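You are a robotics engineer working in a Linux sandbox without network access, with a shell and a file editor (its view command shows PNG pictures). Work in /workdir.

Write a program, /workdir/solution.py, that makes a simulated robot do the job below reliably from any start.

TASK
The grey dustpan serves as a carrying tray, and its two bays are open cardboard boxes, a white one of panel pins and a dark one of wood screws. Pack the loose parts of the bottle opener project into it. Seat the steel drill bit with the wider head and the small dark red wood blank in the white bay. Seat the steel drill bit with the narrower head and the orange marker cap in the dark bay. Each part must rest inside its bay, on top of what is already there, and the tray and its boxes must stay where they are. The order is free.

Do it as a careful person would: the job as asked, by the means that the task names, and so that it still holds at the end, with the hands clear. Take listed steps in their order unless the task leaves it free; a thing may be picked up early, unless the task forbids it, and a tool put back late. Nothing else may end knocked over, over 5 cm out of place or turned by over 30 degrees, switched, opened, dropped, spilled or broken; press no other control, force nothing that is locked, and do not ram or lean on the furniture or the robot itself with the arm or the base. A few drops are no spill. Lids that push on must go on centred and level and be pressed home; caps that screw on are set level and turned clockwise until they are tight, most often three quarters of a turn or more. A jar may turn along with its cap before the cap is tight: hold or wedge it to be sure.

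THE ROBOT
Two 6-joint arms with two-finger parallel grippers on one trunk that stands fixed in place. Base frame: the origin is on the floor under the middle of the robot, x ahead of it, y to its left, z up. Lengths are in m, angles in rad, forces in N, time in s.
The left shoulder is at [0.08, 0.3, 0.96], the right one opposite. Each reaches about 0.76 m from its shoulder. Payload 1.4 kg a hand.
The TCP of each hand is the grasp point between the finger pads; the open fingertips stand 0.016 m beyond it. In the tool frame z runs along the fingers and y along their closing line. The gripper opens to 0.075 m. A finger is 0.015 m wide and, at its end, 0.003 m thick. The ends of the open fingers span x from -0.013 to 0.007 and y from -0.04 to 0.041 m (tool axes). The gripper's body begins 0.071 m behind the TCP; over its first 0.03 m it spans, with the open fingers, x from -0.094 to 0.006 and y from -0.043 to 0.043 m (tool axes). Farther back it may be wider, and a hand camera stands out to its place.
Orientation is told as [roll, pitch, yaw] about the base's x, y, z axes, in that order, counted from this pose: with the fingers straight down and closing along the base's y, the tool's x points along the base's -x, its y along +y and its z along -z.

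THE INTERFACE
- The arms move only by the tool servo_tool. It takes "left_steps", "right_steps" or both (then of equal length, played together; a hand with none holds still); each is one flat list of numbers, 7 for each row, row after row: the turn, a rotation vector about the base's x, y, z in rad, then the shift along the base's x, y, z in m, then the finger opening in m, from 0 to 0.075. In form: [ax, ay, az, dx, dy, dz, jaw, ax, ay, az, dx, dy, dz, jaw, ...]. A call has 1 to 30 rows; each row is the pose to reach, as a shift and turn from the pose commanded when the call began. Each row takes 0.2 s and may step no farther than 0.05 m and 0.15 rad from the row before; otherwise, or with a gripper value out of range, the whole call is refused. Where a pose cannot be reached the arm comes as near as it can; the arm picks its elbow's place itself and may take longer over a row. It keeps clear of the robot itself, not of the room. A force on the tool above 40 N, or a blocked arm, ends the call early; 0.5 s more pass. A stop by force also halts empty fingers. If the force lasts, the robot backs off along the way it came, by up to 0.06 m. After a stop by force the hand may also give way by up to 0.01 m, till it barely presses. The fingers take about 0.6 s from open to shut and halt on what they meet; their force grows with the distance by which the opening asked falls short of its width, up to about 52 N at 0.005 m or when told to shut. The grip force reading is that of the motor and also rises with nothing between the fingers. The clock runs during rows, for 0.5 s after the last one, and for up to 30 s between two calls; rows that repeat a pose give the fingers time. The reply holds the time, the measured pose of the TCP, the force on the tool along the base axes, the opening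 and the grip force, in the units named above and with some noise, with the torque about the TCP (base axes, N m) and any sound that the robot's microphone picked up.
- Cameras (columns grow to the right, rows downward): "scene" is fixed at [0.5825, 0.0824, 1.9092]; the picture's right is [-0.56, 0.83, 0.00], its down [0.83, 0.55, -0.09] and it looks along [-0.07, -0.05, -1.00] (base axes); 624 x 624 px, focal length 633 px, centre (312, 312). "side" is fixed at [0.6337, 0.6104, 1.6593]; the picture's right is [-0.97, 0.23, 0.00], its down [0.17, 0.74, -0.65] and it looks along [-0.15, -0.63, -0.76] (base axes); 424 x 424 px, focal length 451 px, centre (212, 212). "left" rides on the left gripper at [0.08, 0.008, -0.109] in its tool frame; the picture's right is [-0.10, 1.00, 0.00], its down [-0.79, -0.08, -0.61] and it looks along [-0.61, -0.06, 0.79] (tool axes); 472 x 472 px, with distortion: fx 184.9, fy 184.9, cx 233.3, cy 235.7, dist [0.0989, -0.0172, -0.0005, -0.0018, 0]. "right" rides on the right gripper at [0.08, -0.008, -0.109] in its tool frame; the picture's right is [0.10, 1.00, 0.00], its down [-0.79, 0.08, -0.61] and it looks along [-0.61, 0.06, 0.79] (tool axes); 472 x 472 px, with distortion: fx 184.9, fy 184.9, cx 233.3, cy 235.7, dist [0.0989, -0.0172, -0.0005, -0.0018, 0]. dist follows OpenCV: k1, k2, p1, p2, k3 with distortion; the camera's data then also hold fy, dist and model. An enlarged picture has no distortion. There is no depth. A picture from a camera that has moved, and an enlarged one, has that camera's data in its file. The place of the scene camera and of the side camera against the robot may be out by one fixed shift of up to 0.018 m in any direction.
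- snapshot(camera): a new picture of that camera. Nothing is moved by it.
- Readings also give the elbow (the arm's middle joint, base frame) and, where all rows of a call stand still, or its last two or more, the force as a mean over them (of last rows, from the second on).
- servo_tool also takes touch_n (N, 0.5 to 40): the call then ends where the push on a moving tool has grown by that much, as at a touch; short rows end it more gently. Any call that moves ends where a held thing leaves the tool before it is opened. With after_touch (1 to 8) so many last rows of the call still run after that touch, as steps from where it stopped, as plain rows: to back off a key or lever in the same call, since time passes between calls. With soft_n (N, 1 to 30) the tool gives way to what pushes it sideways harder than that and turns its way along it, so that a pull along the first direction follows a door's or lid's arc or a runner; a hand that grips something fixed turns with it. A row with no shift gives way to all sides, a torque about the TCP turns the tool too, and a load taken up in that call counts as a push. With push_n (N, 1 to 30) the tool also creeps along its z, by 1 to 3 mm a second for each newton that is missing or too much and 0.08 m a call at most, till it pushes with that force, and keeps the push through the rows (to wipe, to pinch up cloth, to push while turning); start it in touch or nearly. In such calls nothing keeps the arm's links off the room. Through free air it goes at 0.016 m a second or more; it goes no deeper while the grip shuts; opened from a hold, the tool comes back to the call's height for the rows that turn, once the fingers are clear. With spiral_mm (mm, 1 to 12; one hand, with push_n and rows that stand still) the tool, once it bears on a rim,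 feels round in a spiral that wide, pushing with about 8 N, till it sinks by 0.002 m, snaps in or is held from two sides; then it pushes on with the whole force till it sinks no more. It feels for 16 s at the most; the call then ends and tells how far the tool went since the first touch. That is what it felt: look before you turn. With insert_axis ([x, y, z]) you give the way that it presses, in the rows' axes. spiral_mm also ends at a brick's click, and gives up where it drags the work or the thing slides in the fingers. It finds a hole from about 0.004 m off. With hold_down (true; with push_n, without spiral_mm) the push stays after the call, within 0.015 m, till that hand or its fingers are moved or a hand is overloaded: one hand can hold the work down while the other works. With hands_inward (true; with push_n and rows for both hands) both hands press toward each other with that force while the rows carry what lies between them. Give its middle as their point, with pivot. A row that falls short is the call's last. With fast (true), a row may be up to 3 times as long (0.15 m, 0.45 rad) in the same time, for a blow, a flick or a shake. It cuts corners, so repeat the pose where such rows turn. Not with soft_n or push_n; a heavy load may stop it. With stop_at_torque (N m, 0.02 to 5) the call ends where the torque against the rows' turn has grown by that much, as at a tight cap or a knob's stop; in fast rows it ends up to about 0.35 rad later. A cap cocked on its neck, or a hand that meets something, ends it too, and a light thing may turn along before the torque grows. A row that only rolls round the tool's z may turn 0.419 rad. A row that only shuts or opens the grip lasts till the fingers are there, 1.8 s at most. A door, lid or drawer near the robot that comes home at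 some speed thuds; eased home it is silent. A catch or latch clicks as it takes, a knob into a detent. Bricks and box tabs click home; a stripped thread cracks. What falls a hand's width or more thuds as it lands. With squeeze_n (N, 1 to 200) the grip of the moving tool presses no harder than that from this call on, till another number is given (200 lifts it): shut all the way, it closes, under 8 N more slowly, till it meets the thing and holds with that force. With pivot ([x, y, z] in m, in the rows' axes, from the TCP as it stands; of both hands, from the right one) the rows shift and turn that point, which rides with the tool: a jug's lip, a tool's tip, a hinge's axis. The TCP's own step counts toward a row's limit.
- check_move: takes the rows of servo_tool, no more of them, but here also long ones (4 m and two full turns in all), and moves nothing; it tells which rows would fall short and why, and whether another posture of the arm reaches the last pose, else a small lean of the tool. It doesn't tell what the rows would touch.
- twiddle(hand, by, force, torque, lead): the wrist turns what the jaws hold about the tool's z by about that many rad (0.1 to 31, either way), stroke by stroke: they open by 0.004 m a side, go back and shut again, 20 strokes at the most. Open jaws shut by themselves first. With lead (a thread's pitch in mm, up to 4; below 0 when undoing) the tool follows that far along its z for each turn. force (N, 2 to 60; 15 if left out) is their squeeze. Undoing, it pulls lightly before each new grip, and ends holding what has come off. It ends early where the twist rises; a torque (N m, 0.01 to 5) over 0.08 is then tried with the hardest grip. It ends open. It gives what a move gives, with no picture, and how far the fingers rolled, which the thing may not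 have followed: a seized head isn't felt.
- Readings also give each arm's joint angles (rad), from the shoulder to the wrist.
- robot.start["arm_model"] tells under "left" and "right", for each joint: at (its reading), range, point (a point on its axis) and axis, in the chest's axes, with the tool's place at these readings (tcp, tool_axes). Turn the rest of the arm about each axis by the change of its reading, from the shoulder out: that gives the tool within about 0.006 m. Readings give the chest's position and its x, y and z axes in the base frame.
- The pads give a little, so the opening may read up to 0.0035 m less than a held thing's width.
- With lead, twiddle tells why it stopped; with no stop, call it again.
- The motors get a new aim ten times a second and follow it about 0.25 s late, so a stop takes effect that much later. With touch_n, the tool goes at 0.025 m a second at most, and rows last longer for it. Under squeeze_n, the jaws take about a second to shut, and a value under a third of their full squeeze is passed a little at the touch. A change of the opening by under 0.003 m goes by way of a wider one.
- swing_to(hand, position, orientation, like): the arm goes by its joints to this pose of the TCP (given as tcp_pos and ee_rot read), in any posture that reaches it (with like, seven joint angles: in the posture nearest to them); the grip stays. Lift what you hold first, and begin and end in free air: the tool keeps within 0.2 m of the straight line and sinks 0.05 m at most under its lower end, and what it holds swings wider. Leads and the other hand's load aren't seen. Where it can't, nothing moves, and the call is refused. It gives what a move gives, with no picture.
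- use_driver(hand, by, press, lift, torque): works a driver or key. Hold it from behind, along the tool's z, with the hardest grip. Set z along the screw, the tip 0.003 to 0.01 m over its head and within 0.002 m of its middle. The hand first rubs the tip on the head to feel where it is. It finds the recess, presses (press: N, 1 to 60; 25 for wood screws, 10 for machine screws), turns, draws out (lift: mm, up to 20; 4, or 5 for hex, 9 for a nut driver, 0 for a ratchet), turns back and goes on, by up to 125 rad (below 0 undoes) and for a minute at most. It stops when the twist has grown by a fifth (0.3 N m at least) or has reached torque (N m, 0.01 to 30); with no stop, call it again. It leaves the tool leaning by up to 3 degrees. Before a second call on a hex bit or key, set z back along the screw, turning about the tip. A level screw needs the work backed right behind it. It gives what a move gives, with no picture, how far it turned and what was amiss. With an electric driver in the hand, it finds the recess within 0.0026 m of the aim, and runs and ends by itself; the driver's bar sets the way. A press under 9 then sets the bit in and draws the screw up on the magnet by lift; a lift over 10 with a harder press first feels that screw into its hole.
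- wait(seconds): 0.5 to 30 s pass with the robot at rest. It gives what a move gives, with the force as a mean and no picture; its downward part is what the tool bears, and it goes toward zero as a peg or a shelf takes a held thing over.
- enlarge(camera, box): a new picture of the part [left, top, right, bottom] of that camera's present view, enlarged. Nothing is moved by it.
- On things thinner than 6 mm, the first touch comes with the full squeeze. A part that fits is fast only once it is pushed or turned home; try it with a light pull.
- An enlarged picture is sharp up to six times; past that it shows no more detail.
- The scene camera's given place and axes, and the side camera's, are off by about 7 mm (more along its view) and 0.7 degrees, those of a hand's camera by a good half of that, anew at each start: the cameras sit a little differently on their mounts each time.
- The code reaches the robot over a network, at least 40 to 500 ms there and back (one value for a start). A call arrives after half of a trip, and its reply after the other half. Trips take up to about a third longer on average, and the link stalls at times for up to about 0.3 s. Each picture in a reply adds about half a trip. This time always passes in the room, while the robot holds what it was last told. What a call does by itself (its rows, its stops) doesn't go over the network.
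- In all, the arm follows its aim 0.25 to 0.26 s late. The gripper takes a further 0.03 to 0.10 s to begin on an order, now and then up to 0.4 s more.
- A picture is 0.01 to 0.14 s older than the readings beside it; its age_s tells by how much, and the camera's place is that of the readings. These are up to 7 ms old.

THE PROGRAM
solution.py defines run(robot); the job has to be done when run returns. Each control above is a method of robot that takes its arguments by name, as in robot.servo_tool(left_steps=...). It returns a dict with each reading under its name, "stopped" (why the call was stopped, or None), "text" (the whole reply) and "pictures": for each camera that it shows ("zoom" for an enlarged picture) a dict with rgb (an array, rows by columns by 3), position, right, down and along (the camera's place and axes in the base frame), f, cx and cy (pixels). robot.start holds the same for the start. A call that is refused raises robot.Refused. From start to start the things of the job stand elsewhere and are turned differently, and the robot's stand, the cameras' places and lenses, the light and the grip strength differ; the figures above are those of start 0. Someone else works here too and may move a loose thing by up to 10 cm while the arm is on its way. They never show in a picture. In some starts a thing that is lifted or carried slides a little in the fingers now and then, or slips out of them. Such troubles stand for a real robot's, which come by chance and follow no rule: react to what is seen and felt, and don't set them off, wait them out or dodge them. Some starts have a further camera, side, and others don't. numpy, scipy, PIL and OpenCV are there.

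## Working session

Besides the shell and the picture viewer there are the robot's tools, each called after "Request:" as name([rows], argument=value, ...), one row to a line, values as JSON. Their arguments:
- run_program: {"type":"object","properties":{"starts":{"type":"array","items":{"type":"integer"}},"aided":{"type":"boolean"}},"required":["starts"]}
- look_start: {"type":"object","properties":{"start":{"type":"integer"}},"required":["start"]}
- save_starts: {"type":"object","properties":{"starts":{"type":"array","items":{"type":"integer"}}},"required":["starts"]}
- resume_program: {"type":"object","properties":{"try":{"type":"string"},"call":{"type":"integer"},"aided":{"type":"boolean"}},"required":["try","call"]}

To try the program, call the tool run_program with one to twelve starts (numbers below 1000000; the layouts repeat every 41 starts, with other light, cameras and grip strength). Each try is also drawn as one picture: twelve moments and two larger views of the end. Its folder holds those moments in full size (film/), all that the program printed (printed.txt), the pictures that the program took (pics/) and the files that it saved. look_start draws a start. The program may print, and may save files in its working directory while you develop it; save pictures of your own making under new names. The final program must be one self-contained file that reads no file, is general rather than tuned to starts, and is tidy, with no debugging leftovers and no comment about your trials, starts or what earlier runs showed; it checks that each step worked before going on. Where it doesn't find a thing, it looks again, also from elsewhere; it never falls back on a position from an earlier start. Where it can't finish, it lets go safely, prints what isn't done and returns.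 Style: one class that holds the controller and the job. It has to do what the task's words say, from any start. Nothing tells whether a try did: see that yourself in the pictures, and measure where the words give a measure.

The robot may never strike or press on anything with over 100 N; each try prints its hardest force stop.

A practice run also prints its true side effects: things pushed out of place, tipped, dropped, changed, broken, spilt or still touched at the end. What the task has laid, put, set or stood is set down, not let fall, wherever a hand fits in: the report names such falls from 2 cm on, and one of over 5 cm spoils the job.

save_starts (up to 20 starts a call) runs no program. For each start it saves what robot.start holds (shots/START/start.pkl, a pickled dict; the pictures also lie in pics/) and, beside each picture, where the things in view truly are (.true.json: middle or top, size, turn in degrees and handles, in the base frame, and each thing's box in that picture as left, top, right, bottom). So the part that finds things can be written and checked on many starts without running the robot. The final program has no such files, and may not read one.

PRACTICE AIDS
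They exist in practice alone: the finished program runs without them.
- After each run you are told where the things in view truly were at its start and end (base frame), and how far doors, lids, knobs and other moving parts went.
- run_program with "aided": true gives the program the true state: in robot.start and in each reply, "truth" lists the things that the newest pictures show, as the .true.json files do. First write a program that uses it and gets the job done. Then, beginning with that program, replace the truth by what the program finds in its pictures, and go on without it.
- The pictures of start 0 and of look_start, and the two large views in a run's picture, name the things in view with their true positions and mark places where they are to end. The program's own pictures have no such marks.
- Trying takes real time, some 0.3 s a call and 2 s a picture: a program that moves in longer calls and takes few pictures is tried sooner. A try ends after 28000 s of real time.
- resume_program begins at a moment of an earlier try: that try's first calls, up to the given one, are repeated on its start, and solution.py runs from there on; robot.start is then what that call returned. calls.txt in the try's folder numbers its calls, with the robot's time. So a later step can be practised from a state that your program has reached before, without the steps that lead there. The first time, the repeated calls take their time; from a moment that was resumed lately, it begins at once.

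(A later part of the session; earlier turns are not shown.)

```bash
cd /workdir && ls && ls dev dev/src && wc -l dev/src/*.py && cat dev/src/a_head.py
```

```text
dev
pics
runs
shots
solution.py
start0
dev:
all.py
e1.py
e2.py
e3.py
e4.py
ed.py
fake.py
g1.py
g2.py
g3.py
g4.py
g5.py
g6.py
g7.py
g8.py
g9.py
kin.py
lay.py
load.py
loc2.pkl
loc3.pkl
loc4.pkl
m0.png
m1.png
m2.png
mk.sh
mont.py
rec.py
replay.py
show.py
src
summ.py
t.png
t1.py
t2.py
t3.py
t4.py
t5.py
t6.py
t7.py
tile.py
trace.py
vis.py
x1.py
x2.py

dev/src:
a_head.py
b_arm.py
c_sight.py
d_scene.py
e_plan.py
f_job.py
  373 dev/src/a_head.py
  111 dev/src/b_arm.py
  185 dev/src/c_sight.py
  191 dev/src/d_scene.py
  136 dev/src/e_plan.py
   86 dev/src/f_job.py
 1082 total
"""Packs two drill bits, a wood blank and a marker cap into the two boxes in the dustpan.

The scene camera gives a map of the bench: its wood grain, the tray, the bays and the parts.
Each hand finds its true pose on that map by matching the grain in its own camera. Grasp and
release are planned together against a height map, and every step is checked before the next.
Lengths are in m, angles in rad; a pose is a position and a rotation matrix.
"""
from functools import partial
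from types import SimpleNamespace as Record

import cv2
import numpy as np
from scipy import ndimage
from scipy.spatial.transform import Rotation

X, Y, Z = np.eye(3)
DOWN = np.diag([-1.0, 1.0, -1.0])
HANDS = {"left": 1, "right": -1}
JAW_OPEN = 0.075
LET_GO = 0.006
FINGERTIP = 0.016

# Joints, in order: heading, shoulder, elbow bend, wrist pitch, wrist swing, roll.
SHOULDER_OUT, UPPER_ARM, FOREARM, WRIST = 0.020, 0.264, 0.2523, 0.074
FOREARM_KINK = 0.24
WRIST_TO_TCP = np.array([0.044, 0.0, 0.166])
RAISE = np.array([0.0, -1.0, 0.0, 0.0, 0.0, 0.0])
JOINT_LOW = np.array([-1.5, -0.6, 0.22, -1.5, -1.5, -2.03])
JOINT_HIGH = np.array([1.5, 2.0, 2.6, 1.52, 1.5, 2.03])
JOINT_RESERVE = np.array([0.1, 0.1, 0.12, 0.05, 0.2, 0.08])
JOINT_DOUBT = np.array([0.005, 0.006, 0.006, 0.025, 0.025, 0.06])
STEERING = [0, 1, 3]

BENCH = 0.900
RIM = BENCH + 0.055
FILL = BENCH + 0.018
TRAY_HALF = np.array([0.105, 0.121])
BOX_HALF = np.array([0.056, 0.036])
MAP_ORIGIN = np.array([0.15, -0.80])
MAP_SIZE = np.array([0.90, 1.60])
MAP_MIDDLE = np.r_[MAP_ORIGIN + MAP_SIZE / 2, BENCH]
MAP_DOUBT = np.array([0.018, 0.018, 0.006, 0.008, 0.008, 0.012, 0.015])
GRAIN_CELL = 0.0005
CELL = 0.001

# A part lies along its own x, head forward; a piece is (from, to, half width).
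PARTS = {
    "wide drill bit": dict(
        bay="white", colour="steel", square=False, balance=0.016, hold=(-0.030, 0.012),
        pieces=[(-0.0455, 0.0275, 0.005), (0.0275, 0.0425, 0.0175), (0.0425, 0.0455, 0.001)]),
    "wood blank": dict(
        bay="white", colour="red", square=True, balance=0.0, hold=(-0.018, 0.018),
        pieces=[(-0.028, 0.028, 0.0108)]),
    "narrow drill bit": dict(
        bay="dark", colour="steel", square=False, balance=0.005, hold=(-0.030, 0.015),
        pieces=[(-0.0455, 0.0330, 0.005), (0.0330, 0.0425, 0.010), (0.0425, 0.0455, 0.001)]),
    "marker cap": dict(
        bay="dark", colour="orange", square=False, balance=0.0, hold=(-0.016, 0.016),
        pieces=[(-0.026, 0.026, 0.0068)]),
}


def rotation(vector):
    vector = np.asarray(vector, float)
    return Rotation.from_rotvec(vector.reshape(-1, 3)).as_matrix().reshape(*vector.shape, 3)


def about(axis, angle):
    return rotation(np.multiply.outer(angle, axis))


def turn_between(start, end):
    return Rotation.from_matrix(end @ inverse(start)).as_rotvec()


def inverse(rot):
    return np.swapaxes(rot, -1, -2)


def turned(rot, vector):
    return (rot @ np.asarray(vector)[..., None])[..., 0]


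def placed(points, pos, rot):
    """Points of a body at one pose, or at each of many."""
    return points @ inverse(rot) + pos[..., None, :]


def length(vector):
    return np.linalg.norm(vector, axis=-1)


def unit(vector):
    return vector / np.maximum(length(vector), 1e-9)[..., None]


def vectors(*parts):
    return np.stack(np.broadcast_arrays(*parts), axis=-1).astype(float)


def polyline(corners, step):
    corners = np.asarray(corners, float)
    return np.vstack([np.linspace(a, b, int(length(b - a) / step) + 1, endpoint=False)
                      for a, b in zip(corners, corners[1:])])


def over(value, limit):
    return np.maximum(value - limit, 0.0)


def ramp(value, low, high):
    return np.clip((value - low) / (high - low), 0.0, 1.0)


def scatter(shift, turn):
    """The covariance of a pose that is uncertain by this much."""
    return np.diag(np.repeat([shift, turn], 3) ** 2)


def blur(image, sigma):
    return cv2.GaussianBlur(image.astype(np.float32), (0, 0), sigma)


def disc(radius):
    return cv2.getStructuringElement(cv2.MORPH_ELLIPSE, (2 * int(round(radius)) + 1,) * 2)


def blobs(mask, radius):
    """Outlines of those parts of a mask that have room for a disc of this radius."""
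    mask = cv2.morphologyEx(mask.astype(np.uint8), cv2.MORPH_OPEN, disc(radius))
    return cv2.findContours(mask, cv2.RETR_EXTERNAL, cv2.CHAIN_APPROX_SIMPLE)[0]


def sample(image, pixels):
    """Bilinear values at (column, row) places; zero outside the image."""
    flat = np.clip(pixels, -9, 30000).reshape(-1, 2).astype(np.float32)
    padded = np.pad(flat, ((0, 1024 - len(flat) % 1024), (0, 0))).reshape(-1, 1024, 2)
    values = cv2.remap(np.asarray(image, np.float32), padded, None, cv2.INTER_LINEAR)
    values = values.reshape(-1, *image.shape[2:])[:len(flat)]
    return values.reshape(pixels.shape[:-1] + image.shape[2:])


def search(cost, seeds, spread, size=300, rounds=10):
    """Least of cost, which rates many parameter rows at once, by a shrinking random search."""
    rng = np.random.default_rng(0)
    best = np.atleast_2d(np.asarray(seeds, float))
    costs = cost(best)
    for scale in np.geomspace(1.0, 0.03, rounds):
        a, b, c = best[rng.integers(len(best), size=(3, size))]
        trial = a + rng.normal(size=a.shape) * spread * scale
        trial += (b - c) * rng.choice([0.0, 0.6], (size, 1)) * (scale < 1.0)
        best, costs = np.vstack([best, trial]), np.r_[costs, cost(trial)]
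        keep = np.argsort(costs)[:size // 10]
        best, costs = best[keep], costs[keep]
    return best[0], costs[0]


def view_of(picture):
    axes = np.array([picture["right"], picture["down"], picture["along"]]).T
    return Record(pos=np.array(picture["position"], float),
                  rot=Rotation.from_matrix(axes).as_matrix(),
                  focal=np.array([picture["f"], picture.get("fy", picture["f"])]),
                  centre=np.array([picture["cx"], picture["cy"]]) - 0.5,
                  dist=picture.get("dist"), rgb=np.asarray(picture["rgb"], np.float32))


def project(view, points):
    local = (points - view.pos) @ view.rot
    depth = np.maximum(local[..., 2], 1e-4)
    x, y = np.clip(local[..., 0] / depth, -3, 3), np.clip(local[..., 1] / depth, -3, 3)
    if view.dist is not None:
        k1, k2, p1, p2, k3 = view.dist
        r = np.minimum(x * x + y * y, 3.0)
        gain = 1 + r * (k1 + r * (k2 + r * k3))
        x, y = (x * gain + 2 * p1 * x * y + p2 * (r + 2 * x * x),
                y * gain + p1 * (r + 2 * y * y) + 2 * p2 * x * y)
    return view.centre + view.focal * vectors(x, y)


def to_level(eye, rays, level=BENCH):
    """Rays from the eye, stretched down to a level."""
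    return rays * ((level - eye[2]) / np.minimum(rays[..., 2], -1e-4))[..., None]


def grid(xs, ys, z):
    return vectors(xs[:, None], ys[None, :], z)


def map_grid(cell, z):
    xs, ys = (o + cell * np.arange(round(s / cell)) for o, s in zip(MAP_ORIGIN, MAP_SIZE))
    return grid(xs, ys, z)


def map_pixels(points, cell):
    return ((points[..., :2] - MAP_ORIGIN) / cell)[..., ::-1]


def brightness(rgb):
    return np.log(rgb.mean(axis=-1) + 8)


def colours(rgb):
    """How well each pixel fits each material, 0 to 1, judged against the tint of the wood."""
    level = np.log(blur(rgb, 1.0) + 4)
    red, yellow = level[..., 0] - level[..., 1], level[..., 1] - level[..., 2]
    wooden = (yellow > 0.25) & (red > 0.08) & (red < 0.5)
    known = wooden.mean() > 0.03
    red = red - (np.median(red[wooden]) if known else 0.25)
    yellow = yellow - (np.median(yellow[wooden]) if known else 0.42)
    plain = ramp(red, 0.22, 0.12)
    return {"wood": plain * ramp(red, -0.16, -0.10) * ramp(yellow, -0.20, -0.10),
            "steel": plain * ramp(yellow, -0.04, -0.18),
            "red": (1 - plain) * ramp(yellow, 0.02, -0.08),
            "orange": ramp(red, 0.20, 0.40) * ramp(yellow, -0.10, 0.02)}


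def grain(rgb, mask, cell):
    """The wood's fine pattern within the mask, free of light and shade."""
    mask = mask.astype(np.float32)

    def mean(values, radius):
        return blur(values * mask, radius / cell) / np.maximum(blur(mask, radius / cell), 1e-3)

    level = brightness(rgb)
    detail = (mean(level, 0.0006) - mean(level, 0.003)) * mask
    return detail / np.sqrt(mean(detail ** 2, 0.008) + 0.012 ** 2)


def resting_pose(part, x, y, yaw, floor=BENCH):
    tail, _, thin = part.pieces[0]
    neck, _, thick = max(part.pieces, key=lambda piece: piece[2])
    pitch = (thick - thin) / max(neck - tail, 1e-3)
    return vectors(x, y, floor + thin - tail * pitch), about(Z, yaw) @ about(Y, -pitch)


def grip_of(part, tool):
    """The part's pose in the tool's frame."""
    return (part.pos - tool.pos) @ tool.rot, tool.rot.T @ part.rot


def surface(part, pieces=None):
    """Points on a part's surface, in its own frame."""
    rings = []
    for start, end, half in pieces or part.pieces:
        angle = np.linspace(0, 2 * np.pi, 16 if half > 0.008 else 8, endpoint=False)
        ring = vectors(0, np.cos(angle), np.sin(angle))
        ring *= half / (np.abs(ring).max(axis=1, keepdims=True) if part.square else 1)
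        rings += [ring + X * s for s in np.linspace(start, end, int((end - start) / 0.007) + 2)]
    return np.vstack(rings)


def outline(part, pos, rot, eye, gap):
    """Pairs of points just inside and just outside a part as the eye sees it, for many poses."""
    if part.square:
        _, end, half = part.pieces[0]
        corners = np.array([[1, 1, 1], [-1, 1, 1], [-1, -1, 1], [1, -1, 1], [1, 1, 1]])
        edge = polyline(corners, 0.15)
        normals = (np.trunc(edge) * [1, 1, 0]) @ inverse(rot)
        top = placed(edge * [end, half, half], pos, rot)
        flank = ((eye - top) * normals).sum(axis=-1, keepdims=True) > 0
        return top - gap * normals, top + gap * normals - flank * 2 * half * rot[:, None, :, 2]
    pos, axis = pos[:, None], rot[:, None, :, 0]
    sight = unit(pos - eye)
    side = unit(np.cross(axis, sight))
    ahead, top = np.cross(sight, side), np.cross(axis, side)
    slant = (top * ahead).sum(axis=-1, keepdims=True)
    top, slant = top * np.sign(slant), np.abs(slant)
    arc = np.linspace(-1.1, 1.1, 14)[:, None]
    points, normals = [], []
    for index, (start, end, half) in enumerate(part.pieces[:2]):
        along = np.linspace(start + 0.002, end - 0.002, 8 if index else 18)[:, None]
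        for sign, face in ((-1, start), (1, end)):
            points.append(pos + along * axis + sign * half * side)
            normals.append(sign * side + 0 * along)
            if index == (sign > 0 and len(part.pieces) > 1):
                points.append(pos + face * axis
                              + half * (np.sin(arc) * side + sign * np.cos(arc) * top))
                normals.append(unit(slant * np.sin(arc) * side + sign * np.cos(arc) * ahead))
    points, normals = np.concatenate(points, axis=1), np.concatenate(normals, axis=1)
    return points - gap * normals, points + gap * normals


def finger_section(z):
    """Least and greatest x of a finger, and its thickness, at this z of the tool."""
    return (np.interp(z, [-0.056, -0.050, -0.038, FINGERTIP], [-0.094, -0.090, -0.058, -0.004]),
            0.0065,
            np.interp(z, [-0.060, -0.0135, FINGERTIP], [0.0285, 0.0081, 0.00285]))




def gripper_points(opening):
    """Points on the edges of the fingers, the gripper's body and its camera, in the tool frame."""
    z = np.r_[np.arange(FINGERTIP, -0.04, -0.004), -0.044, -0.050, -0.056]
    back, front, thick = finger_section(z)
    edges = (front, 0), (front, thick), (back, 0), (back, thick * (1 + 0.4 * ramp(z, 0, -0.055)))
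    points = [vectors(x, side * (opening / 2 + y), z) for side in (-1, 1) for x, y in edges]
    rails = polyline([[0.009, 0.05, 0], [-0.097, 0.05, 0], [-0.097, -0.05, 0], [0.009, -0.05, 0],
                      [0.009, 0.05, 0]], 0.015)
    motor = about(Z, np.arange(10) * np.pi / 5) @ (0.033 * X) - WRIST_TO_TCP[0] * X
    camera = np.array([[0.073, 0, -0.122], [0.087, 0, -0.137], [0.102, 0, -0.122],
                       [0.089, 0, -0.107], [0.040, 0, -0.120]])
    return np.vstack(points + [rails - Z * depth for depth in (0.060, 0.087)]
                     + [motor - Z * depth for depth in (0.140, 0.190)]
                     + [camera + Y * y for y in (-0.022, 0.0, 0.022)])


def pose_for(hand, joints):
    heading, shoulder, bend, pitch, swing, roll = np.moveaxis(joints, -1, 0)
    forearm = shoulder + bend
    tilt = forearm + FOREARM_KINK + pitch - np.pi
    out, up = (UPPER_ARM * wave(shoulder) + FOREARM * wave(forearm) - WRIST * wave(tilt)
               for wave in (np.sin, np.cos))
    rot = about(Z, heading) @ about(Y, tilt) @ about(X, swing) @ about(Z, roll) @ DOWN
    wrist = hand.base + turned(about(Z, heading), vectors(SHOULDER_OUT + out, 0, up))
    return wrist + rot @ WRIST_TO_TCP, rot


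def joints_for(hand, pos, rot):
    """The joints for a pose; where it is out of reach, the bend is negative."""
    wrist = pos - rot @ WRIST_TO_TCP - hand.base
    heading = np.arctan2(wrist[..., 1], wrist[..., 0])
    local = about(Z, -heading) @ rot @ DOWN
    tilt = np.arctan2(local[..., 0, 2], local[..., 2, 2])
    out = length(wrist[..., :2]) - SHOULDER_OUT + WRIST * np.sin(tilt)
    up = wrist[..., 2] + WRIST * np.cos(tilt)
    cosine = (out ** 2 + up ** 2 - UPPER_ARM ** 2 - FOREARM ** 2) / (2 * UPPER_ARM * FOREARM)
    bend = np.arccos(np.clip(cosine, -1, 1))
    shoulder = np.arctan2(out, up) - np.arctan2(FOREARM * np.sin(bend),
                                                UPPER_ARM + FOREARM * np.cos(bend))
    return vectors(heading, shoulder, bend - np.sqrt(2 * over(cosine, 1)),
                   tilt + np.pi - shoulder - bend - FOREARM_KINK,
                   -np.arcsin(np.clip(local[..., 1, 2], -1, 1)),
                   np.arctan2(local[..., 1, 0], local[..., 1, 1]))


def jacobian(hand, joints):
    pos, rot = pose_for(hand, joints)
    nudged_pos, nudged_rot = pose_for(hand, joints + 1e-4 * np.eye(6))
    return np.c_[nudged_pos - pos, turn_between(rot, nudged_rot)].T / 1e-4


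def strain(joints):
    """How much of its reserve the worst joint uses; over 1 is beyond its range."""
    return 1 - (np.minimum(joints - JOINT_LOW, JOINT_HIGH - joints) / JOINT_RESERVE).min(axis=-1)


def raised(hand, joints, height):
    """The joints with the tool lifted by the shoulder alone, which is all but straight up."""
    lever = length((pose_for(hand, joints)[0] - hand.base)[..., :2]) - SHOULDER_OUT
    return joints + np.multiply.outer(height / lever, RAISE)


def block(frame, low, high):
    """A solid between two corners, given in the frame of a body."""
    low, high = np.asarray(low, float), np.asarray(high, float)
    return Record(pos=frame.pos + frame.rot @ (low + high) / 2, rot=frame.rot,
                  half=np.abs(high - low) / 2)


def clearance(points, blocks, enough=0.03):
    """The signed distance of each point from the nearest block, up to what is enough."""
    room = np.full(points.shape[:-1], enough).ravel()
    flat = points.reshape(-1, 3).T
    index = np.flatnonzero(flat[2] < RIM + 0.03 + enough)
    flat = np.ascontiguousarray(flat[:, index])
    for solid in blocks:
        beyond = np.abs(solid.rot.T @ flat - (solid.pos @ solid.rot)[:, None]) - solid.half[:, None]
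        near = np.flatnonzero(beyond.max(axis=0) < enough)
        beyond = beyond[:, near]
        distance = length(over(beyond, 0).T) + np.minimum(beyond.max(axis=0), 0)
        room[index[near]] = np.minimum(room[index[near]], distance)
    return room.reshape(points.shape[:-1])
```

```bash
cd /workdir && cat dev/src/b_arm.py dev/src/c_sight.py
```

```text
class Packer:
    """The controller of both arms, and the job."""

    def __init__(self, robot):
        self.robot = robot
        self.hands = [Record(name=name, side=side, jaw=JAW_OPEN, bias=np.zeros(6), load=None)
                      for name, side in HANDS.items()]
        for hand in self.hands:
            pivot, shoulder = np.array(robot.start["arm_model"][hand.name]["point"][:2])
            hand.base = np.r_[pivot[:2], shoulder[2]] + robot.start["chest position"]
            self.read(hand, robot.start)
            view = view_of(robot.start["pictures"][hand.name])
            hand.aim = hand.joints
            hand.eye = (view.pos - hand.pos) @ hand.rot
            hand.eye_rot = hand.rot.T @ view.rot
        self.parts = [Record(name=name, pos=None, rot=None, seated=False, **facts)
                      for name, facts in PARTS.items()]
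        self.tray = None
        self.bays = {}
        self.clutter = []
        self.sightings = []
        self.map_error = np.zeros(len(MAP_DOUBT))
        self.grain_count = np.zeros(np.round(MAP_SIZE / GRAIN_CELL).astype(int), np.float32)
        self.grain_map = np.zeros((*self.grain_count.shape, 4), np.float32)

    # ------------------------------------------------------------------ moving

    @staticmethod
    def read(hand, reply):
        hand.pos = np.array(reply[f"{hand.name}_tcp_pos"])
        hand.rot = Rotation.from_euler("xyz", reply[f"{hand.name}_ee_rot"]).as_matrix() @ DOWN
        hand.joints = joints_for(hand, hand.pos, hand.rot)
        hand.width = reply[f"{hand.name}_gripper_width"]

    def servo(self, hand, aims):
        """One call with a row for each set of joints; False if it was cut short."""
        start = pose_for(hand, hand.aim)
        pos, rot = pose_for(hand, aims)
        rows = np.c_[turn_between(start[1], rot), pos - start[0], np.full(len(aims), hand.jaw)]
        reply = self.robot.servo_tool(**{f"{hand.name}_steps": rows.ravel().tolist()})
        self.read(hand, reply)
        whole = not reply["stopped"] and not any("out of reach" in key for key in reply)
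        hand.aim = aims[-1] if whole else hand.joints
        return whole

    def follow(self, hand, waypoints, pace=1.0):
        """Leads the joints smoothly through the waypoints; False if that was cut short."""
        waypoints = np.clip(np.atleast_2d(waypoints), JOINT_LOW, JOINT_HIGH)
        path = np.vstack([polyline([hand.aim, *waypoints], 0.01), waypoints[-1]])
        pos, rot = pose_for(hand, path)
        steps = np.maximum(length(np.diff(pos, axis=0)) / 0.025,
                           length(turn_between(rot[:-1], rot[1:])) / 0.09)
        progress = np.r_[0, np.cumsum(steps + 1e-9)] / pace
        eased = np.sin(np.linspace(0, np.pi / 2, int(progress[-1]) + 2)[1:]) ** 2 * progress[-1]
        aims = np.array([np.interp(eased, progress, joint) for joint in path.T]).T
        return all(self.servo(hand, aims[first:first + 30]) for first in range(0, len(aims), 30))

    def steer(self, hand, pos, within=0.001, under=0.001):
        """Leads the soft joints on until the TCP is at a place on the map, or meets something.

        Heading and wrist pitch, which have the least friction, correct sideways; the shoulder
        lowers, and raises only a tool that is well too low. Gives the shift that is left.
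        """
        for _ in range(14):
            miss = pos - self.estimate(hand, hand.joints).pos
            pressing = hand.pos[2] - pose_for(hand, hand.aim)[0][2] > 0.018
            lower = miss[2] < -under and not pressing
            if length(miss[:2]) < within and not lower and miss[2] < 0.006 or pressing:
                break
            rise = max(0.8 * miss[2] - 0.001, -0.012) if lower else over(miss[2], 0.003)
            rise *= rise > 0 or length(miss[:2]) < within + 0.002
            rates = jacobian(hand, hand.joints)[:3, STEERING]
            aim = hand.aim.copy()
            aim[STEERING] += np.linalg.solve(rates, [*miss[:2], rise])
            if not self.follow(hand, hand.joints + np.clip(aim - hand.joints, -0.07, 0.07), 0.2):
                break
        return pos - self.estimate(hand, hand.joints).pos

    def set_jaw(self, hand, opening):
        hand.jaw = float(np.clip(opening, 0.0, JAW_OPEN))
        self.servo(hand, np.tile(hand.aim, (3, 1)))

    def travel(self, hand, goal):
        """Goes to the goal by the joints, raised wherever something is in the way."""
        path = np.linspace(hand.aim, goal, 25)
        points = gripper_points(max(hand.jaw, hand.width))
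        if hand.load:
            points = np.vstack([points, placed(surface(hand.load), *hand.load.grip)])
        blocks = self.obstacles(hand.load)
        heights = np.zeros(len(path))
        for _ in range(30):
            pos, rot = pose_for(hand, raised(hand, path, heights) + hand.bias)
            room = clearance(placed(points, pos + self.map_shift(pos), rot), blocks)
            heights += 0.005 * (room.min(axis=1) < 0.018)
        heights = ndimage.uniform_filter1d(ndimage.maximum_filter1d(heights, 7), 5)
        return self.follow(hand, [*raised(hand, path, heights), goal])

    def stance(self, hand, pos, roll):
        """The joints that hold the TCP at a place, with the fingers as steep as is easy."""
        heading = np.arctan2(*(pos - hand.base)[1::-1])
        tilts = np.radians(np.arange(15, 70, 5))
        rot = about(Z, heading) @ about(Y, -tilts) @ about(Z, roll) @ DOWN
        joints = joints_for(hand, np.asarray(pos), rot)
        return joints[np.argmin(over(strain(joints), -1.0))]

    def park(self, hand):
        """Takes the hand out of the scene camera's view of the bench."""
        return self.travel(hand, self.stance(hand, hand.base + [0.22, hand.side * 0.08, 0.05], 0.0))

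    # ------------------------------------------------------------------ where the hands are

    def error_terms(self, hand, joints, at_eye):
        """How the map's and the arms' unknown errors, at their usual size, move the tool."""
        pos, rot = pose_for(hand, joints)
        lever = pos - MAP_MIDDLE
        by_map = np.eye(6, 7)
        by_map[:3, 3:] = np.c_[np.cross(np.eye(3), lever).T, lever + at_eye * rot @ hand.eye]
        own = np.c_[jacobian(hand, joints) * JOINT_DOUBT, np.kron(np.diag([0.0015, 0.007]), rot)]
        terms = np.hstack([by_map * MAP_DOUBT] + [own * (hand is other) for other in self.hands])
        return Record(hand=hand, joints=joints, pos=pos, rot=rot, terms=terms)

    def estimate(self, hand, joints, at_eye=False):
        """The tool's pose on the map at these readings, its covariance and the errors behind it."""
        cases = [self.error_terms(hand, joints, at_eye), *self.sightings]
        terms = np.vstack([case.terms for case in cases])
        places = np.array([[*case.joints, 9 * case.hand.side] for case in cases])
        alike = np.exp(-(length(places[:, None] - places) / 0.7) ** 2)
        joint = terms @ terms.T + np.kron(alike, scatter(0.001, 0.007))
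        for index, seen in enumerate(self.sightings, 1):
            joint[6 * index:6 * index + 6, 6 * index:6 * index + 6] += seen.noise
        trust = np.linalg.inv(joint[6:, 6:])
        weights = trust @ np.ravel([seen.error for seen in self.sightings])
        error = joint[:6, 6:] @ weights
        return Record(pos=cases[0].pos + error[:3], rot=rotation(error[3:]) @ cases[0].rot,
                      doubt=joint[:6, :6] - joint[:6, 6:] @ trust @ joint[6:, :6],
                      causes=terms[6:].T @ weights)

    def add_sighting(self, hand, fit):
        case = self.error_terms(hand, hand.joints, at_eye=True)
        case.error = np.r_[fit.pos - case.pos, turn_between(case.rot, fit.rot)]
        case.noise = fit.doubt + scatter(0.0005, 0.003)
        self.sightings.append(case)
        by_map, by_hands = np.split(self.estimate(hand, hand.joints).causes, [len(MAP_DOUBT)])
        self.map_error = by_map * MAP_DOUBT
        for each, own in zip(self.hands, np.split(by_hands, len(self.hands))):
            each.bias = own[:6] * JOINT_DOUBT

    def map_shift(self, pos):
        """How far the map is out at these places, by its shift, turn and scale."""
        shift, turn, scale = np.split(self.map_error, [3, 6])
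        return shift + np.cross(turn, pos - MAP_MIDDLE) + scale * (pos - MAP_MIDDLE)

    def rough_joints(self, hand, pos, rot):
        """About the readings at which the tool has each of many poses on the map."""
        return joints_for(hand, pos - self.map_shift(pos), rot) - hand.bias

    def joints_to(self, hand, target):
        """The readings at which the tool has the target's pose on the map."""
        tool = self.estimate(hand, self.rough_joints(hand, target.pos, target.rot))
        return self.rough_joints(hand, 2 * target.pos - tool.pos,
                                 target.rot @ tool.rot.T @ target.rot)

    def on_map(self, hand, view):
        """Gives a picture that the hand's camera has just taken its pose on the map."""
        tool = self.estimate(hand, hand.joints, at_eye=True)
        view.pos, view.rot = tool.pos + tool.rot @ hand.eye, tool.rot @ hand.eye_rot
        return view

    def finger_view(self, hand, reach):
        """An enlarged picture around the TCP, with its pose in the tool's frame."""
        whole = view_of(self.robot.start["pictures"][hand.name])
        view = self.enlarge(hand.name, whole.centre, reach * whole.focal[0] / length(hand.eye))
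        view.pos, view.rot = hand.eye, hand.eye_rot
        return view

    def find_eye(self, hand):
        """Finds where the camera truly sits, from the fingers' outline at two openings."""
        z = np.r_[np.arange(FINGERTIP - 0.002, -0.022, -0.0015), [FINGERTIP] * 12]
        _, front, thick = finger_section(z)
        tip = z == FINGERTIP
        thick[tip] *= np.linspace(0.2, 0.7, tip.sum())
        sides = np.array([[-1], [1]])
        normals = vectors(0, sides * ~tip, 2 * tip).reshape(-1, 3)
        looks = []
        for opening in (0.01, JAW_OPEN):
            self.set_jaw(hand, opening)
            view = self.finger_view(hand, 0.07)
            edges = vectors(front, sides * (hand.width / 2 + thick), z).reshape(-1, 3)
            looks.append((view, blur(view.rgb[..., 0], 0.7), edges))

        def cost(trial, gap):
            total = 0
            for view, red, edges in looks:
                inner, outer = (sample(red, project(view, edges + way * normals - trial[:, None]))
                                for way in (-gap, gap))
                total = total + np.tanh((inner - outer) / 80).mean(axis=1) / len(looks)
            return total

        shift, _ = search(partial(cost, gap=0.002), np.zeros(3), 0.006, 600)
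        shift, fit = search(partial(cost, gap=0.0004), shift, 0.002, rounds=15)
        if fit < -0.25:
            hand.eye = hand.eye + shift
        return fit < -0.25

    def sight(self, hand):
        """Matches the grain in the hand's camera to the map; True if that gave its pose."""
        view = self.on_map(hand, self.snapshot(hand.name))
        prior = self.estimate(hand, hand.joints, at_eye=True)
        prior.doubt = prior.doubt + scatter(0.001, 0.006)
        seen = self.grain_seen(view)
        if seen is None:
            return False
        rays = (seen.points - view.pos) @ prior.rot
        order = length(seen.points - seen.middle)
        fits = []
        for fit in self.grain_guesses(hand, prior, seen):
            for radius in (0.06, 0.09, 0.14, 1.0):
                near = np.flatnonzero(order < radius)[:3000]
                fit = self.match_grain(hand, prior, fit, rays[near], seen.values[near], 6)
            fits.append(fit)
        fit = max(fits, key=lambda fit: fit.score)
        fit = self.match_grain(hand, prior, fit, rays, seen.values, 15)
        if fit.score > 0.55:
            self.add_sighting(hand, fit)
        return fit.score > 0.55

    def grain_seen(self, view):
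        """The grain that a hand's picture shows sharply and the map holds too, or None."""
        cell = 0.0007
        offsets = np.arange(-0.25, 0.25, cell)
        ground = grid(view.pos[0] + offsets, view.pos[1] + offsets, BENCH)
        pixels = project(view, ground)
        wood = cv2.medianBlur((colours(view.rgb)["wood"] > 0.5).astype(np.uint8), 5)
        across, along = np.gradient(pixels, cell, axis=(0, 1))
        area = np.abs(across[..., 0] * along[..., 1] - across[..., 1] * along[..., 0])
        mask = ((sample(cv2.erode(wood, disc(2), borderValue=0), pixels) > 0.99)
                & (area > 350 * length(along)) & ((ground - view.pos) @ view.rot[:, 2] > 0.02))
        shared = mask & (sample(self.grain_count, map_pixels(ground, GRAIN_CELL)) > 0)
        if shared.sum() * cell ** 2 < 0.003:
            return None
        image = grain(sample(view.rgb, pixels), mask, cell)
        worth = blur((shared * np.minimum(area / (length(along) + 1), 1000))[::10, ::10], 5)
        chosen = np.random.default_rng(0).permutation(np.flatnonzero(mask))[:12000]
        return Record(image=image, corner=ground[0, 0], cell=cell, eye=view.pos,
                      middle=ground[::10, ::10].reshape(-1, 3)[worth.argmax()],
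                      points=ground.reshape(-1, 3)[chosen], values=image.ravel()[chosen])

    def grain_guesses(self, hand, prior, seen):
        """Likely poses of the tool, each slid to where a patch of its grain fits the map best."""
        cell, half = 2 * GRAIN_CELL, 55
        spread = np.sqrt(np.diag(prior.doubt))
        slide = int(min(3 * spread[:2].max() + 0.3 * spread[3:].max(), 0.05) / cell) + 2
        coarse = np.ascontiguousarray(self.grain_map[::2, ::2, 0])
        patch = grid(*[np.arange(-half, half + 1) * cell] * 2, 0)
        count = int(np.clip(spread[3:].max() * 4000, 30, 200))
        errors = np.random.default_rng(0).multivariate_normal(np.zeros(6), prior.doubt, count)
        guesses = []
        for error in errors:
            turn = rotation(error[3:])
            pos, rot = prior.pos + error[2] * Z, turn @ prior.rot
            eye = pos + rot @ hand.eye
            middle = eye + to_level(eye, turn @ (seen.middle - seen.eye))
            source = seen.eye + to_level(seen.eye, (middle + patch - eye) @ turn)
            pattern = sample(seen.image, (source - seen.corner)[..., 1::-1] / seen.cell)
            around = cv2.getRectSubPix(coarse, (2 * (half + slide) + 1,) * 2,
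                                       tuple(map_pixels(middle, cell)))
            score = cv2.matchTemplate(around, pattern, cv2.TM_CCORR)
            score /= np.sqrt((pattern ** 2).sum() * np.count_nonzero(pattern) + 1e-9)
            shift = (np.array(np.unravel_index(score.argmax(), score.shape)) - slide) * cell
            guesses.append(Record(pos=pos + [*shift, 0], rot=rot, score=score.max()))
        return [prior] + sorted(guesses, key=lambda guess: -guess.score)[:3 + count // 20]

    def match_grain(self, hand, prior, start, rays, values, rounds):
        """Refines the tool's pose until the grain along the rays agrees with the map."""
        pos, rot = start.pos, start.rot
        belief = np.linalg.inv(4 * prior.doubt)
        for _ in range(rounds):
            eye = pos + rot @ hand.eye
            reach = to_level(eye, rays @ rot.T)
            found = sample(self.grain_map, map_pixels(eye + reach, GRAIN_CELL))
            known = found[:, 3] > 0.99
            if known.sum() < 150:
                return Record(pos=pos, rot=rot, score=0.0)
            reach, found, own = reach[known], found[known], values[known]
            slope = np.c_[found[:, 1:3], -(found[:, 1:3] * reach[:, :2]).sum(axis=1) / reach[:, 2]]
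            effect = np.c_[slope, np.cross(eye + reach - pos, slope)]
            score = unit(own) @ unit(found[:, 0])
            residue = unit(own) * length(found[:, 0]) / max(score, 0.6) - found[:, 0]
            doubt = np.linalg.inv(effect.T @ effect / 30 + belief)
            step = doubt @ (effect.T @ residue / 30
                            + belief @ np.r_[prior.pos - pos, turn_between(rot, prior.rot)])
            pos, rot = pos + step[:3], rotation(step[3:]) @ rot
        return Record(pos=pos, rot=rot, score=score, doubt=doubt)
```

```bash
cd /workdir && cat dev/src/d_scene.py
```

```text
    # ------------------------------------------------------------------ the scene

    def snapshot(self, camera):
        return view_of(self.robot.snapshot(camera=camera)["pictures"][camera])

    def enlarge(self, camera, middle, half):
        size = self.robot.start["pictures"][camera]["rgb"].shape[0]
        half = int(min(half, size // 2))
        u, v = (int(value) for value in np.clip(middle, half, size - half))
        reply = self.robot.enlarge(camera=camera, box=[u - half, v - half, u + half, v + half])
        return view_of(reply["pictures"]["zoom"])

    def close_up(self, point, reach, camera="scene"):
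        """An enlarged picture from a fixed camera that reaches this far around the point."""
        whole = view_of(self.robot.start["pictures"][camera])
        half = reach * whole.focal[0] / ((point - whole.pos) @ whole.rot[:, 2])
        return self.enlarge(camera, project(whole, point), half)

    def learn_grain(self, view):
        """Adds the bare wood in a scene picture to the map."""
        ground = map_grid(GRAIN_CELL * 20, BENCH)
        rows, columns = np.nonzero(sample(np.ones(view.rgb.shape[:2]), project(view, ground)))
        if len(rows) == 0:
            return
        window = np.s_[rows.min() * 20:rows.max() * 20 + 20,
                       columns.min() * 20:columns.max() * 20 + 20]
        xs, ys = (o + GRAIN_CELL * np.arange(w.start, w.stop) for o, w in zip(MAP_ORIGIN, window))
        pixels = project(view, grid(xs, ys, BENCH))
        wood = (sample(colours(view.rgb)["wood"], pixels) > 0.5).astype(np.uint8)
        wood = cv2.erode(cv2.medianBlur(wood, 5), disc(6))
        pattern = grain(sample(view.rgb, pixels), wood, GRAIN_CELL)
        layers = np.dstack([pattern, *np.gradient(pattern, GRAIN_CELL), wood])
        wood = cv2.erode(wood, disc(1)) > 0
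        self.grain_count[window] += wood
        share = (wood / np.maximum(self.grain_count[window], 1))[..., None]
        self.grain_map[window] += share * (layers - self.grain_map[window])

    def find_tray(self, view):
        """The dustpan's pose, with x toward its lip, or None."""
        grey = 1 - colours(view.rgb)["wood"]
        ground = map_grid(0.002, BENCH + 0.02)
        mask = (sample(grey, project(view, ground)) > 0.5).astype(np.uint8)
        boxes = [cv2.minAreaRect(blob) for blob in blobs(cv2.medianBlur(mask, 7), 15)]
        misfit = [np.abs(np.sort(box[1]) * 0.001 - TRAY_HALF).max() for box in boxes]
        if not boxes or min(misfit) > 0.03:
            return None
        middle, _, angle = boxes[np.argmin(misfit)]
        pos = np.r_[MAP_ORIGIN + 0.002 * np.array(middle[::-1]), BENCH]
        a, b = TRAY_HALF
        yaws = np.radians(np.arange(0, 360, 90) - angle)
        lip = placed(polyline([[a - 0.02, -0.08, 0], [a - 0.02, 0.08, 0]], 0.005),
                     pos, about(Z, yaws))
        yaw = yaws[sample(brightness(view.rgb), project(view, lip)).mean(axis=1).argmin()]
        high = RIM - BENCH
        edges = np.vstack([
            polyline([[a, b, 0], [-a, b, 0], [-a, -b, 0], [a, -b, 0], [a, b, 0]], 0.005),
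            polyline([[a, b, 0], [-0.06, b, high], [-a, b, high], [-a, -b, high],
                      [-0.06, -b, high], [a, -b, 0]], 0.005)])
        outward = 0.003 * np.sign(edges) * (np.abs(edges) > [a - 1e-6, b - 1e-6, 1])

        def cost(trial):
            pose = vectors(trial[:, 0], trial[:, 1], BENCH), about(Z, trial[:, 2])
            inner, outer = (sample(grey, project(view, placed(edges + side * outward, *pose)))
                            for side in (-1, 1))
            return (outer - inner).mean(axis=1)

        (x, y, yaw), fit = search(cost, [*pos[:2], yaw], [0.008, 0.008, 0.06])
        return Record(pos=np.array([x, y, BENCH]), rot=about(Z, yaw)) if fit < -0.25 else None

    def find_bays(self, view):
        """The two boxes' openings, found by the pale cut edge of the card, or None.

        The white box is the one with the paler walls and the wider mouth.
        """
        level = brightness(blur(view.rgb, 0.6))
        step = 0.00025
        offsets = np.arange(-280, 281) * step
        bays = []
        for side in (-1, 1):
            guess = self.tray.pos + self.tray.rot @ [-0.025, side * 0.057, RIM - BENCH]
            fits = []
            for yaw in np.radians(np.arange(-6, 6.1, 0.75)):
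                rot = self.tray.rot @ about(Z, yaw + np.pi / 2)
                flat = sample(level, project(view, guess + grid(offsets, offsets, 0) @ rot.T))
                ends = self.edge_pair(flat[:, np.abs(offsets) < 0.017], offsets, 0.087, 0.104)
                sides = self.edge_pair(flat[np.abs(offsets) < 0.032].T, offsets, 0.053, 0.068)
                middle, half, strength = np.array([ends, sides]).T
                fits.append(Record(pos=guess + rot @ [*middle, 0], rot=rot, half=half,
                                   strength=strength))
            bay = max(fits, key=lambda fit: fit.strength.sum())
            a, b = (bay.half + BOX_HALF) / 2
            walls = polyline([[a, b, 0], [-a, b, 0], [-a, -b, 0], [a, -b, 0], [a, b, 0]], 0.002)
            walls = walls[walls @ bay.rot.T @ (view.pos - bay.pos) > 0] - 0.015 * Z
            shade = np.median(sample(level, project(view, placed(walls, bay.pos, bay.rot))))
            bay.whiteness = shade + 40 * bay.half.sum()
            bays.append(bay)
        if min(bay.strength.min() for bay in bays) < 0.15:
            return None
        return dict(zip(("dark", "white"), sorted(bays, key=lambda bay: bay.whiteness)))

    @staticmethod
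    def edge_pair(strip, offsets, least, most):
        """Middle, half distance and strength of two bright lines with shade between them."""
        lines = []
        for inward in (5, -5):
            rise = strip - np.roll(strip, -inward, axis=0)
            ridge = rise + 0.7 * np.minimum(rise, strip - np.roll(strip, inward, axis=0))
            lines.append(ndimage.gaussian_filter1d(np.clip(ridge, 0, 1.5).mean(axis=1), 1.0))
        gap = offsets[None, :] - offsets[:, None]
        score = np.sqrt(np.outer(*lines)) * (gap > least) * (gap < most)
        low, high = offsets[list(np.unravel_index(score.argmax(), score.shape))]
        return (low + high) / 2, (high - low) / 2, score.max()

    def spot_part(self, part, view, likeness):
        """The likeliest places (x, y, yaw) of a part in a picture, the best first."""
        cell = 0.002
        flat = sample(likeness, project(view, map_grid(cell, BENCH + 0.01)))
        around = grid(*[np.arange(-28, 29) * cell] * 2, 0)
        yaws = np.radians(np.arange(0, 360, 8))
        scores = []
        for yaw in yaws:
            local = around @ about(Z, yaw)
            inside = np.any([(local[..., 0] > start) & (local[..., 0] < end)
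                             & (np.abs(local[..., 1]) < half)
                             for start, end, half in part.pieces], axis=0).astype(np.float32)
            ring = cv2.dilate(inside, disc(4)) - cv2.dilate(inside, disc(1))
            scores.append(cv2.filter2D(flat, -1, inside / inside.sum() - ring / ring.sum()))
        score, turn = np.max(scores, axis=0), np.argmax(scores, axis=0)
        peaks = np.argwhere((score == cv2.dilate(score, disc(20))) & (score > 0.3))
        peaks = sorted(map(tuple, peaks), key=lambda peak: -score[peak])[:5]
        return [(*(MAP_ORIGIN + cell * np.array(peak)), yaws[turn[peak]]) for peak in peaks]

    def likeness(self, part, view):
        """How much each pixel looks like the part's material."""
        shares = colours(view.rgb)
        if part.colour != "steel":
            return shares[part.colour]
        level = brightness(blur(view.rgb, view.focal[0] / 600))
        wood = np.median(level[shares["wood"] >= min(0.5, shares["wood"].max())])
        return shares["steel"] * ramp(level - wood, -1.1, -0.6)

    @staticmethod
    def outline_fit(part, view):
        """A function that rates, 0 to 1, how well the picture shows the part at many poses."""
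        layers = np.dstack([colours(view.rgb)[part.colour], np.log(blur(view.rgb, 0.7) + 8)])

        def fit(pos, rot, gap):
            inner, outer = (sample(layers, project(view, points))
                            for points in outline(part, pos, rot, view.pos, gap))
            step = inner - outer
            if part.colour != "steel":
                return step[..., 0].mean(axis=1)
            edge = length(step[..., 1:])
            return (0.5 * step[..., 0] + 0.5 * edge / (edge + 0.3)).mean(axis=1)

        return fit

    def fit_resting(self, part, view, guess, floor=BENCH):
        """The pose near the guess (x, y, yaw) in which the part lies, and how well it fits."""
        fit = self.outline_fit(part, view)

        def cost(trial, gap):
            pose = resting_pose(part, *trial.T, floor)
            return -(fit(*pose, gap) + fit(*pose, gap / 2)) / 2

        results = []
        for flip in (0, np.pi)[:len(part.pieces)]:
            rough, _ = search(partial(cost, gap=0.004), np.add(guess, [0, 0, flip]),
                              [0.006, 0.006, 0.12], 200, 5)
            results.append(search(partial(cost, gap=0.001 if part.colour == "steel" else 0.003),
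                                  rough, [0.0015, 0.0015, 0.03], 120, 6))
        place, misfit = min(results, key=lambda result: result[1])
        pos, rot = resting_pose(part, *place, floor)
        return Record(pos=pos, rot=rot, score=-misfit)

    def find_clutter(self, view):
        """Blocks for whatever else stands on the bench, each about as high as it is wide."""
        cell = 0.002
        ground = map_grid(cell, BENCH + 0.015)
        wood = sample(colours(view.rgb)["wood"], project(view, ground)) > 0.5
        bench = np.zeros(wood.shape, np.uint8)
        cv2.fillConvexPoly(bench, cv2.convexHull(max(blobs(wood, 2), key=cv2.contourArea)), 1)
        self.clutter = []
        unknown = clearance(ground, self.obstacles()[1:]) > 0.016
        for blob in blobs((cv2.erode(bench, disc(4)) > 0) & unknown & ~wood, 2):
            middle, size, angle = cv2.minAreaRect(blob)
            frame = Record(pos=np.r_[MAP_ORIGIN + cell * np.array(middle[::-1]), BENCH],
                           rot=about(Z, -np.radians(angle)))
            b, a = np.array(size) * cell / 2 + 0.002
            self.clutter.append(block(frame, [-a, -b, 0], [a, b, min(2 * a, 2 * b, 0.042)]))
```

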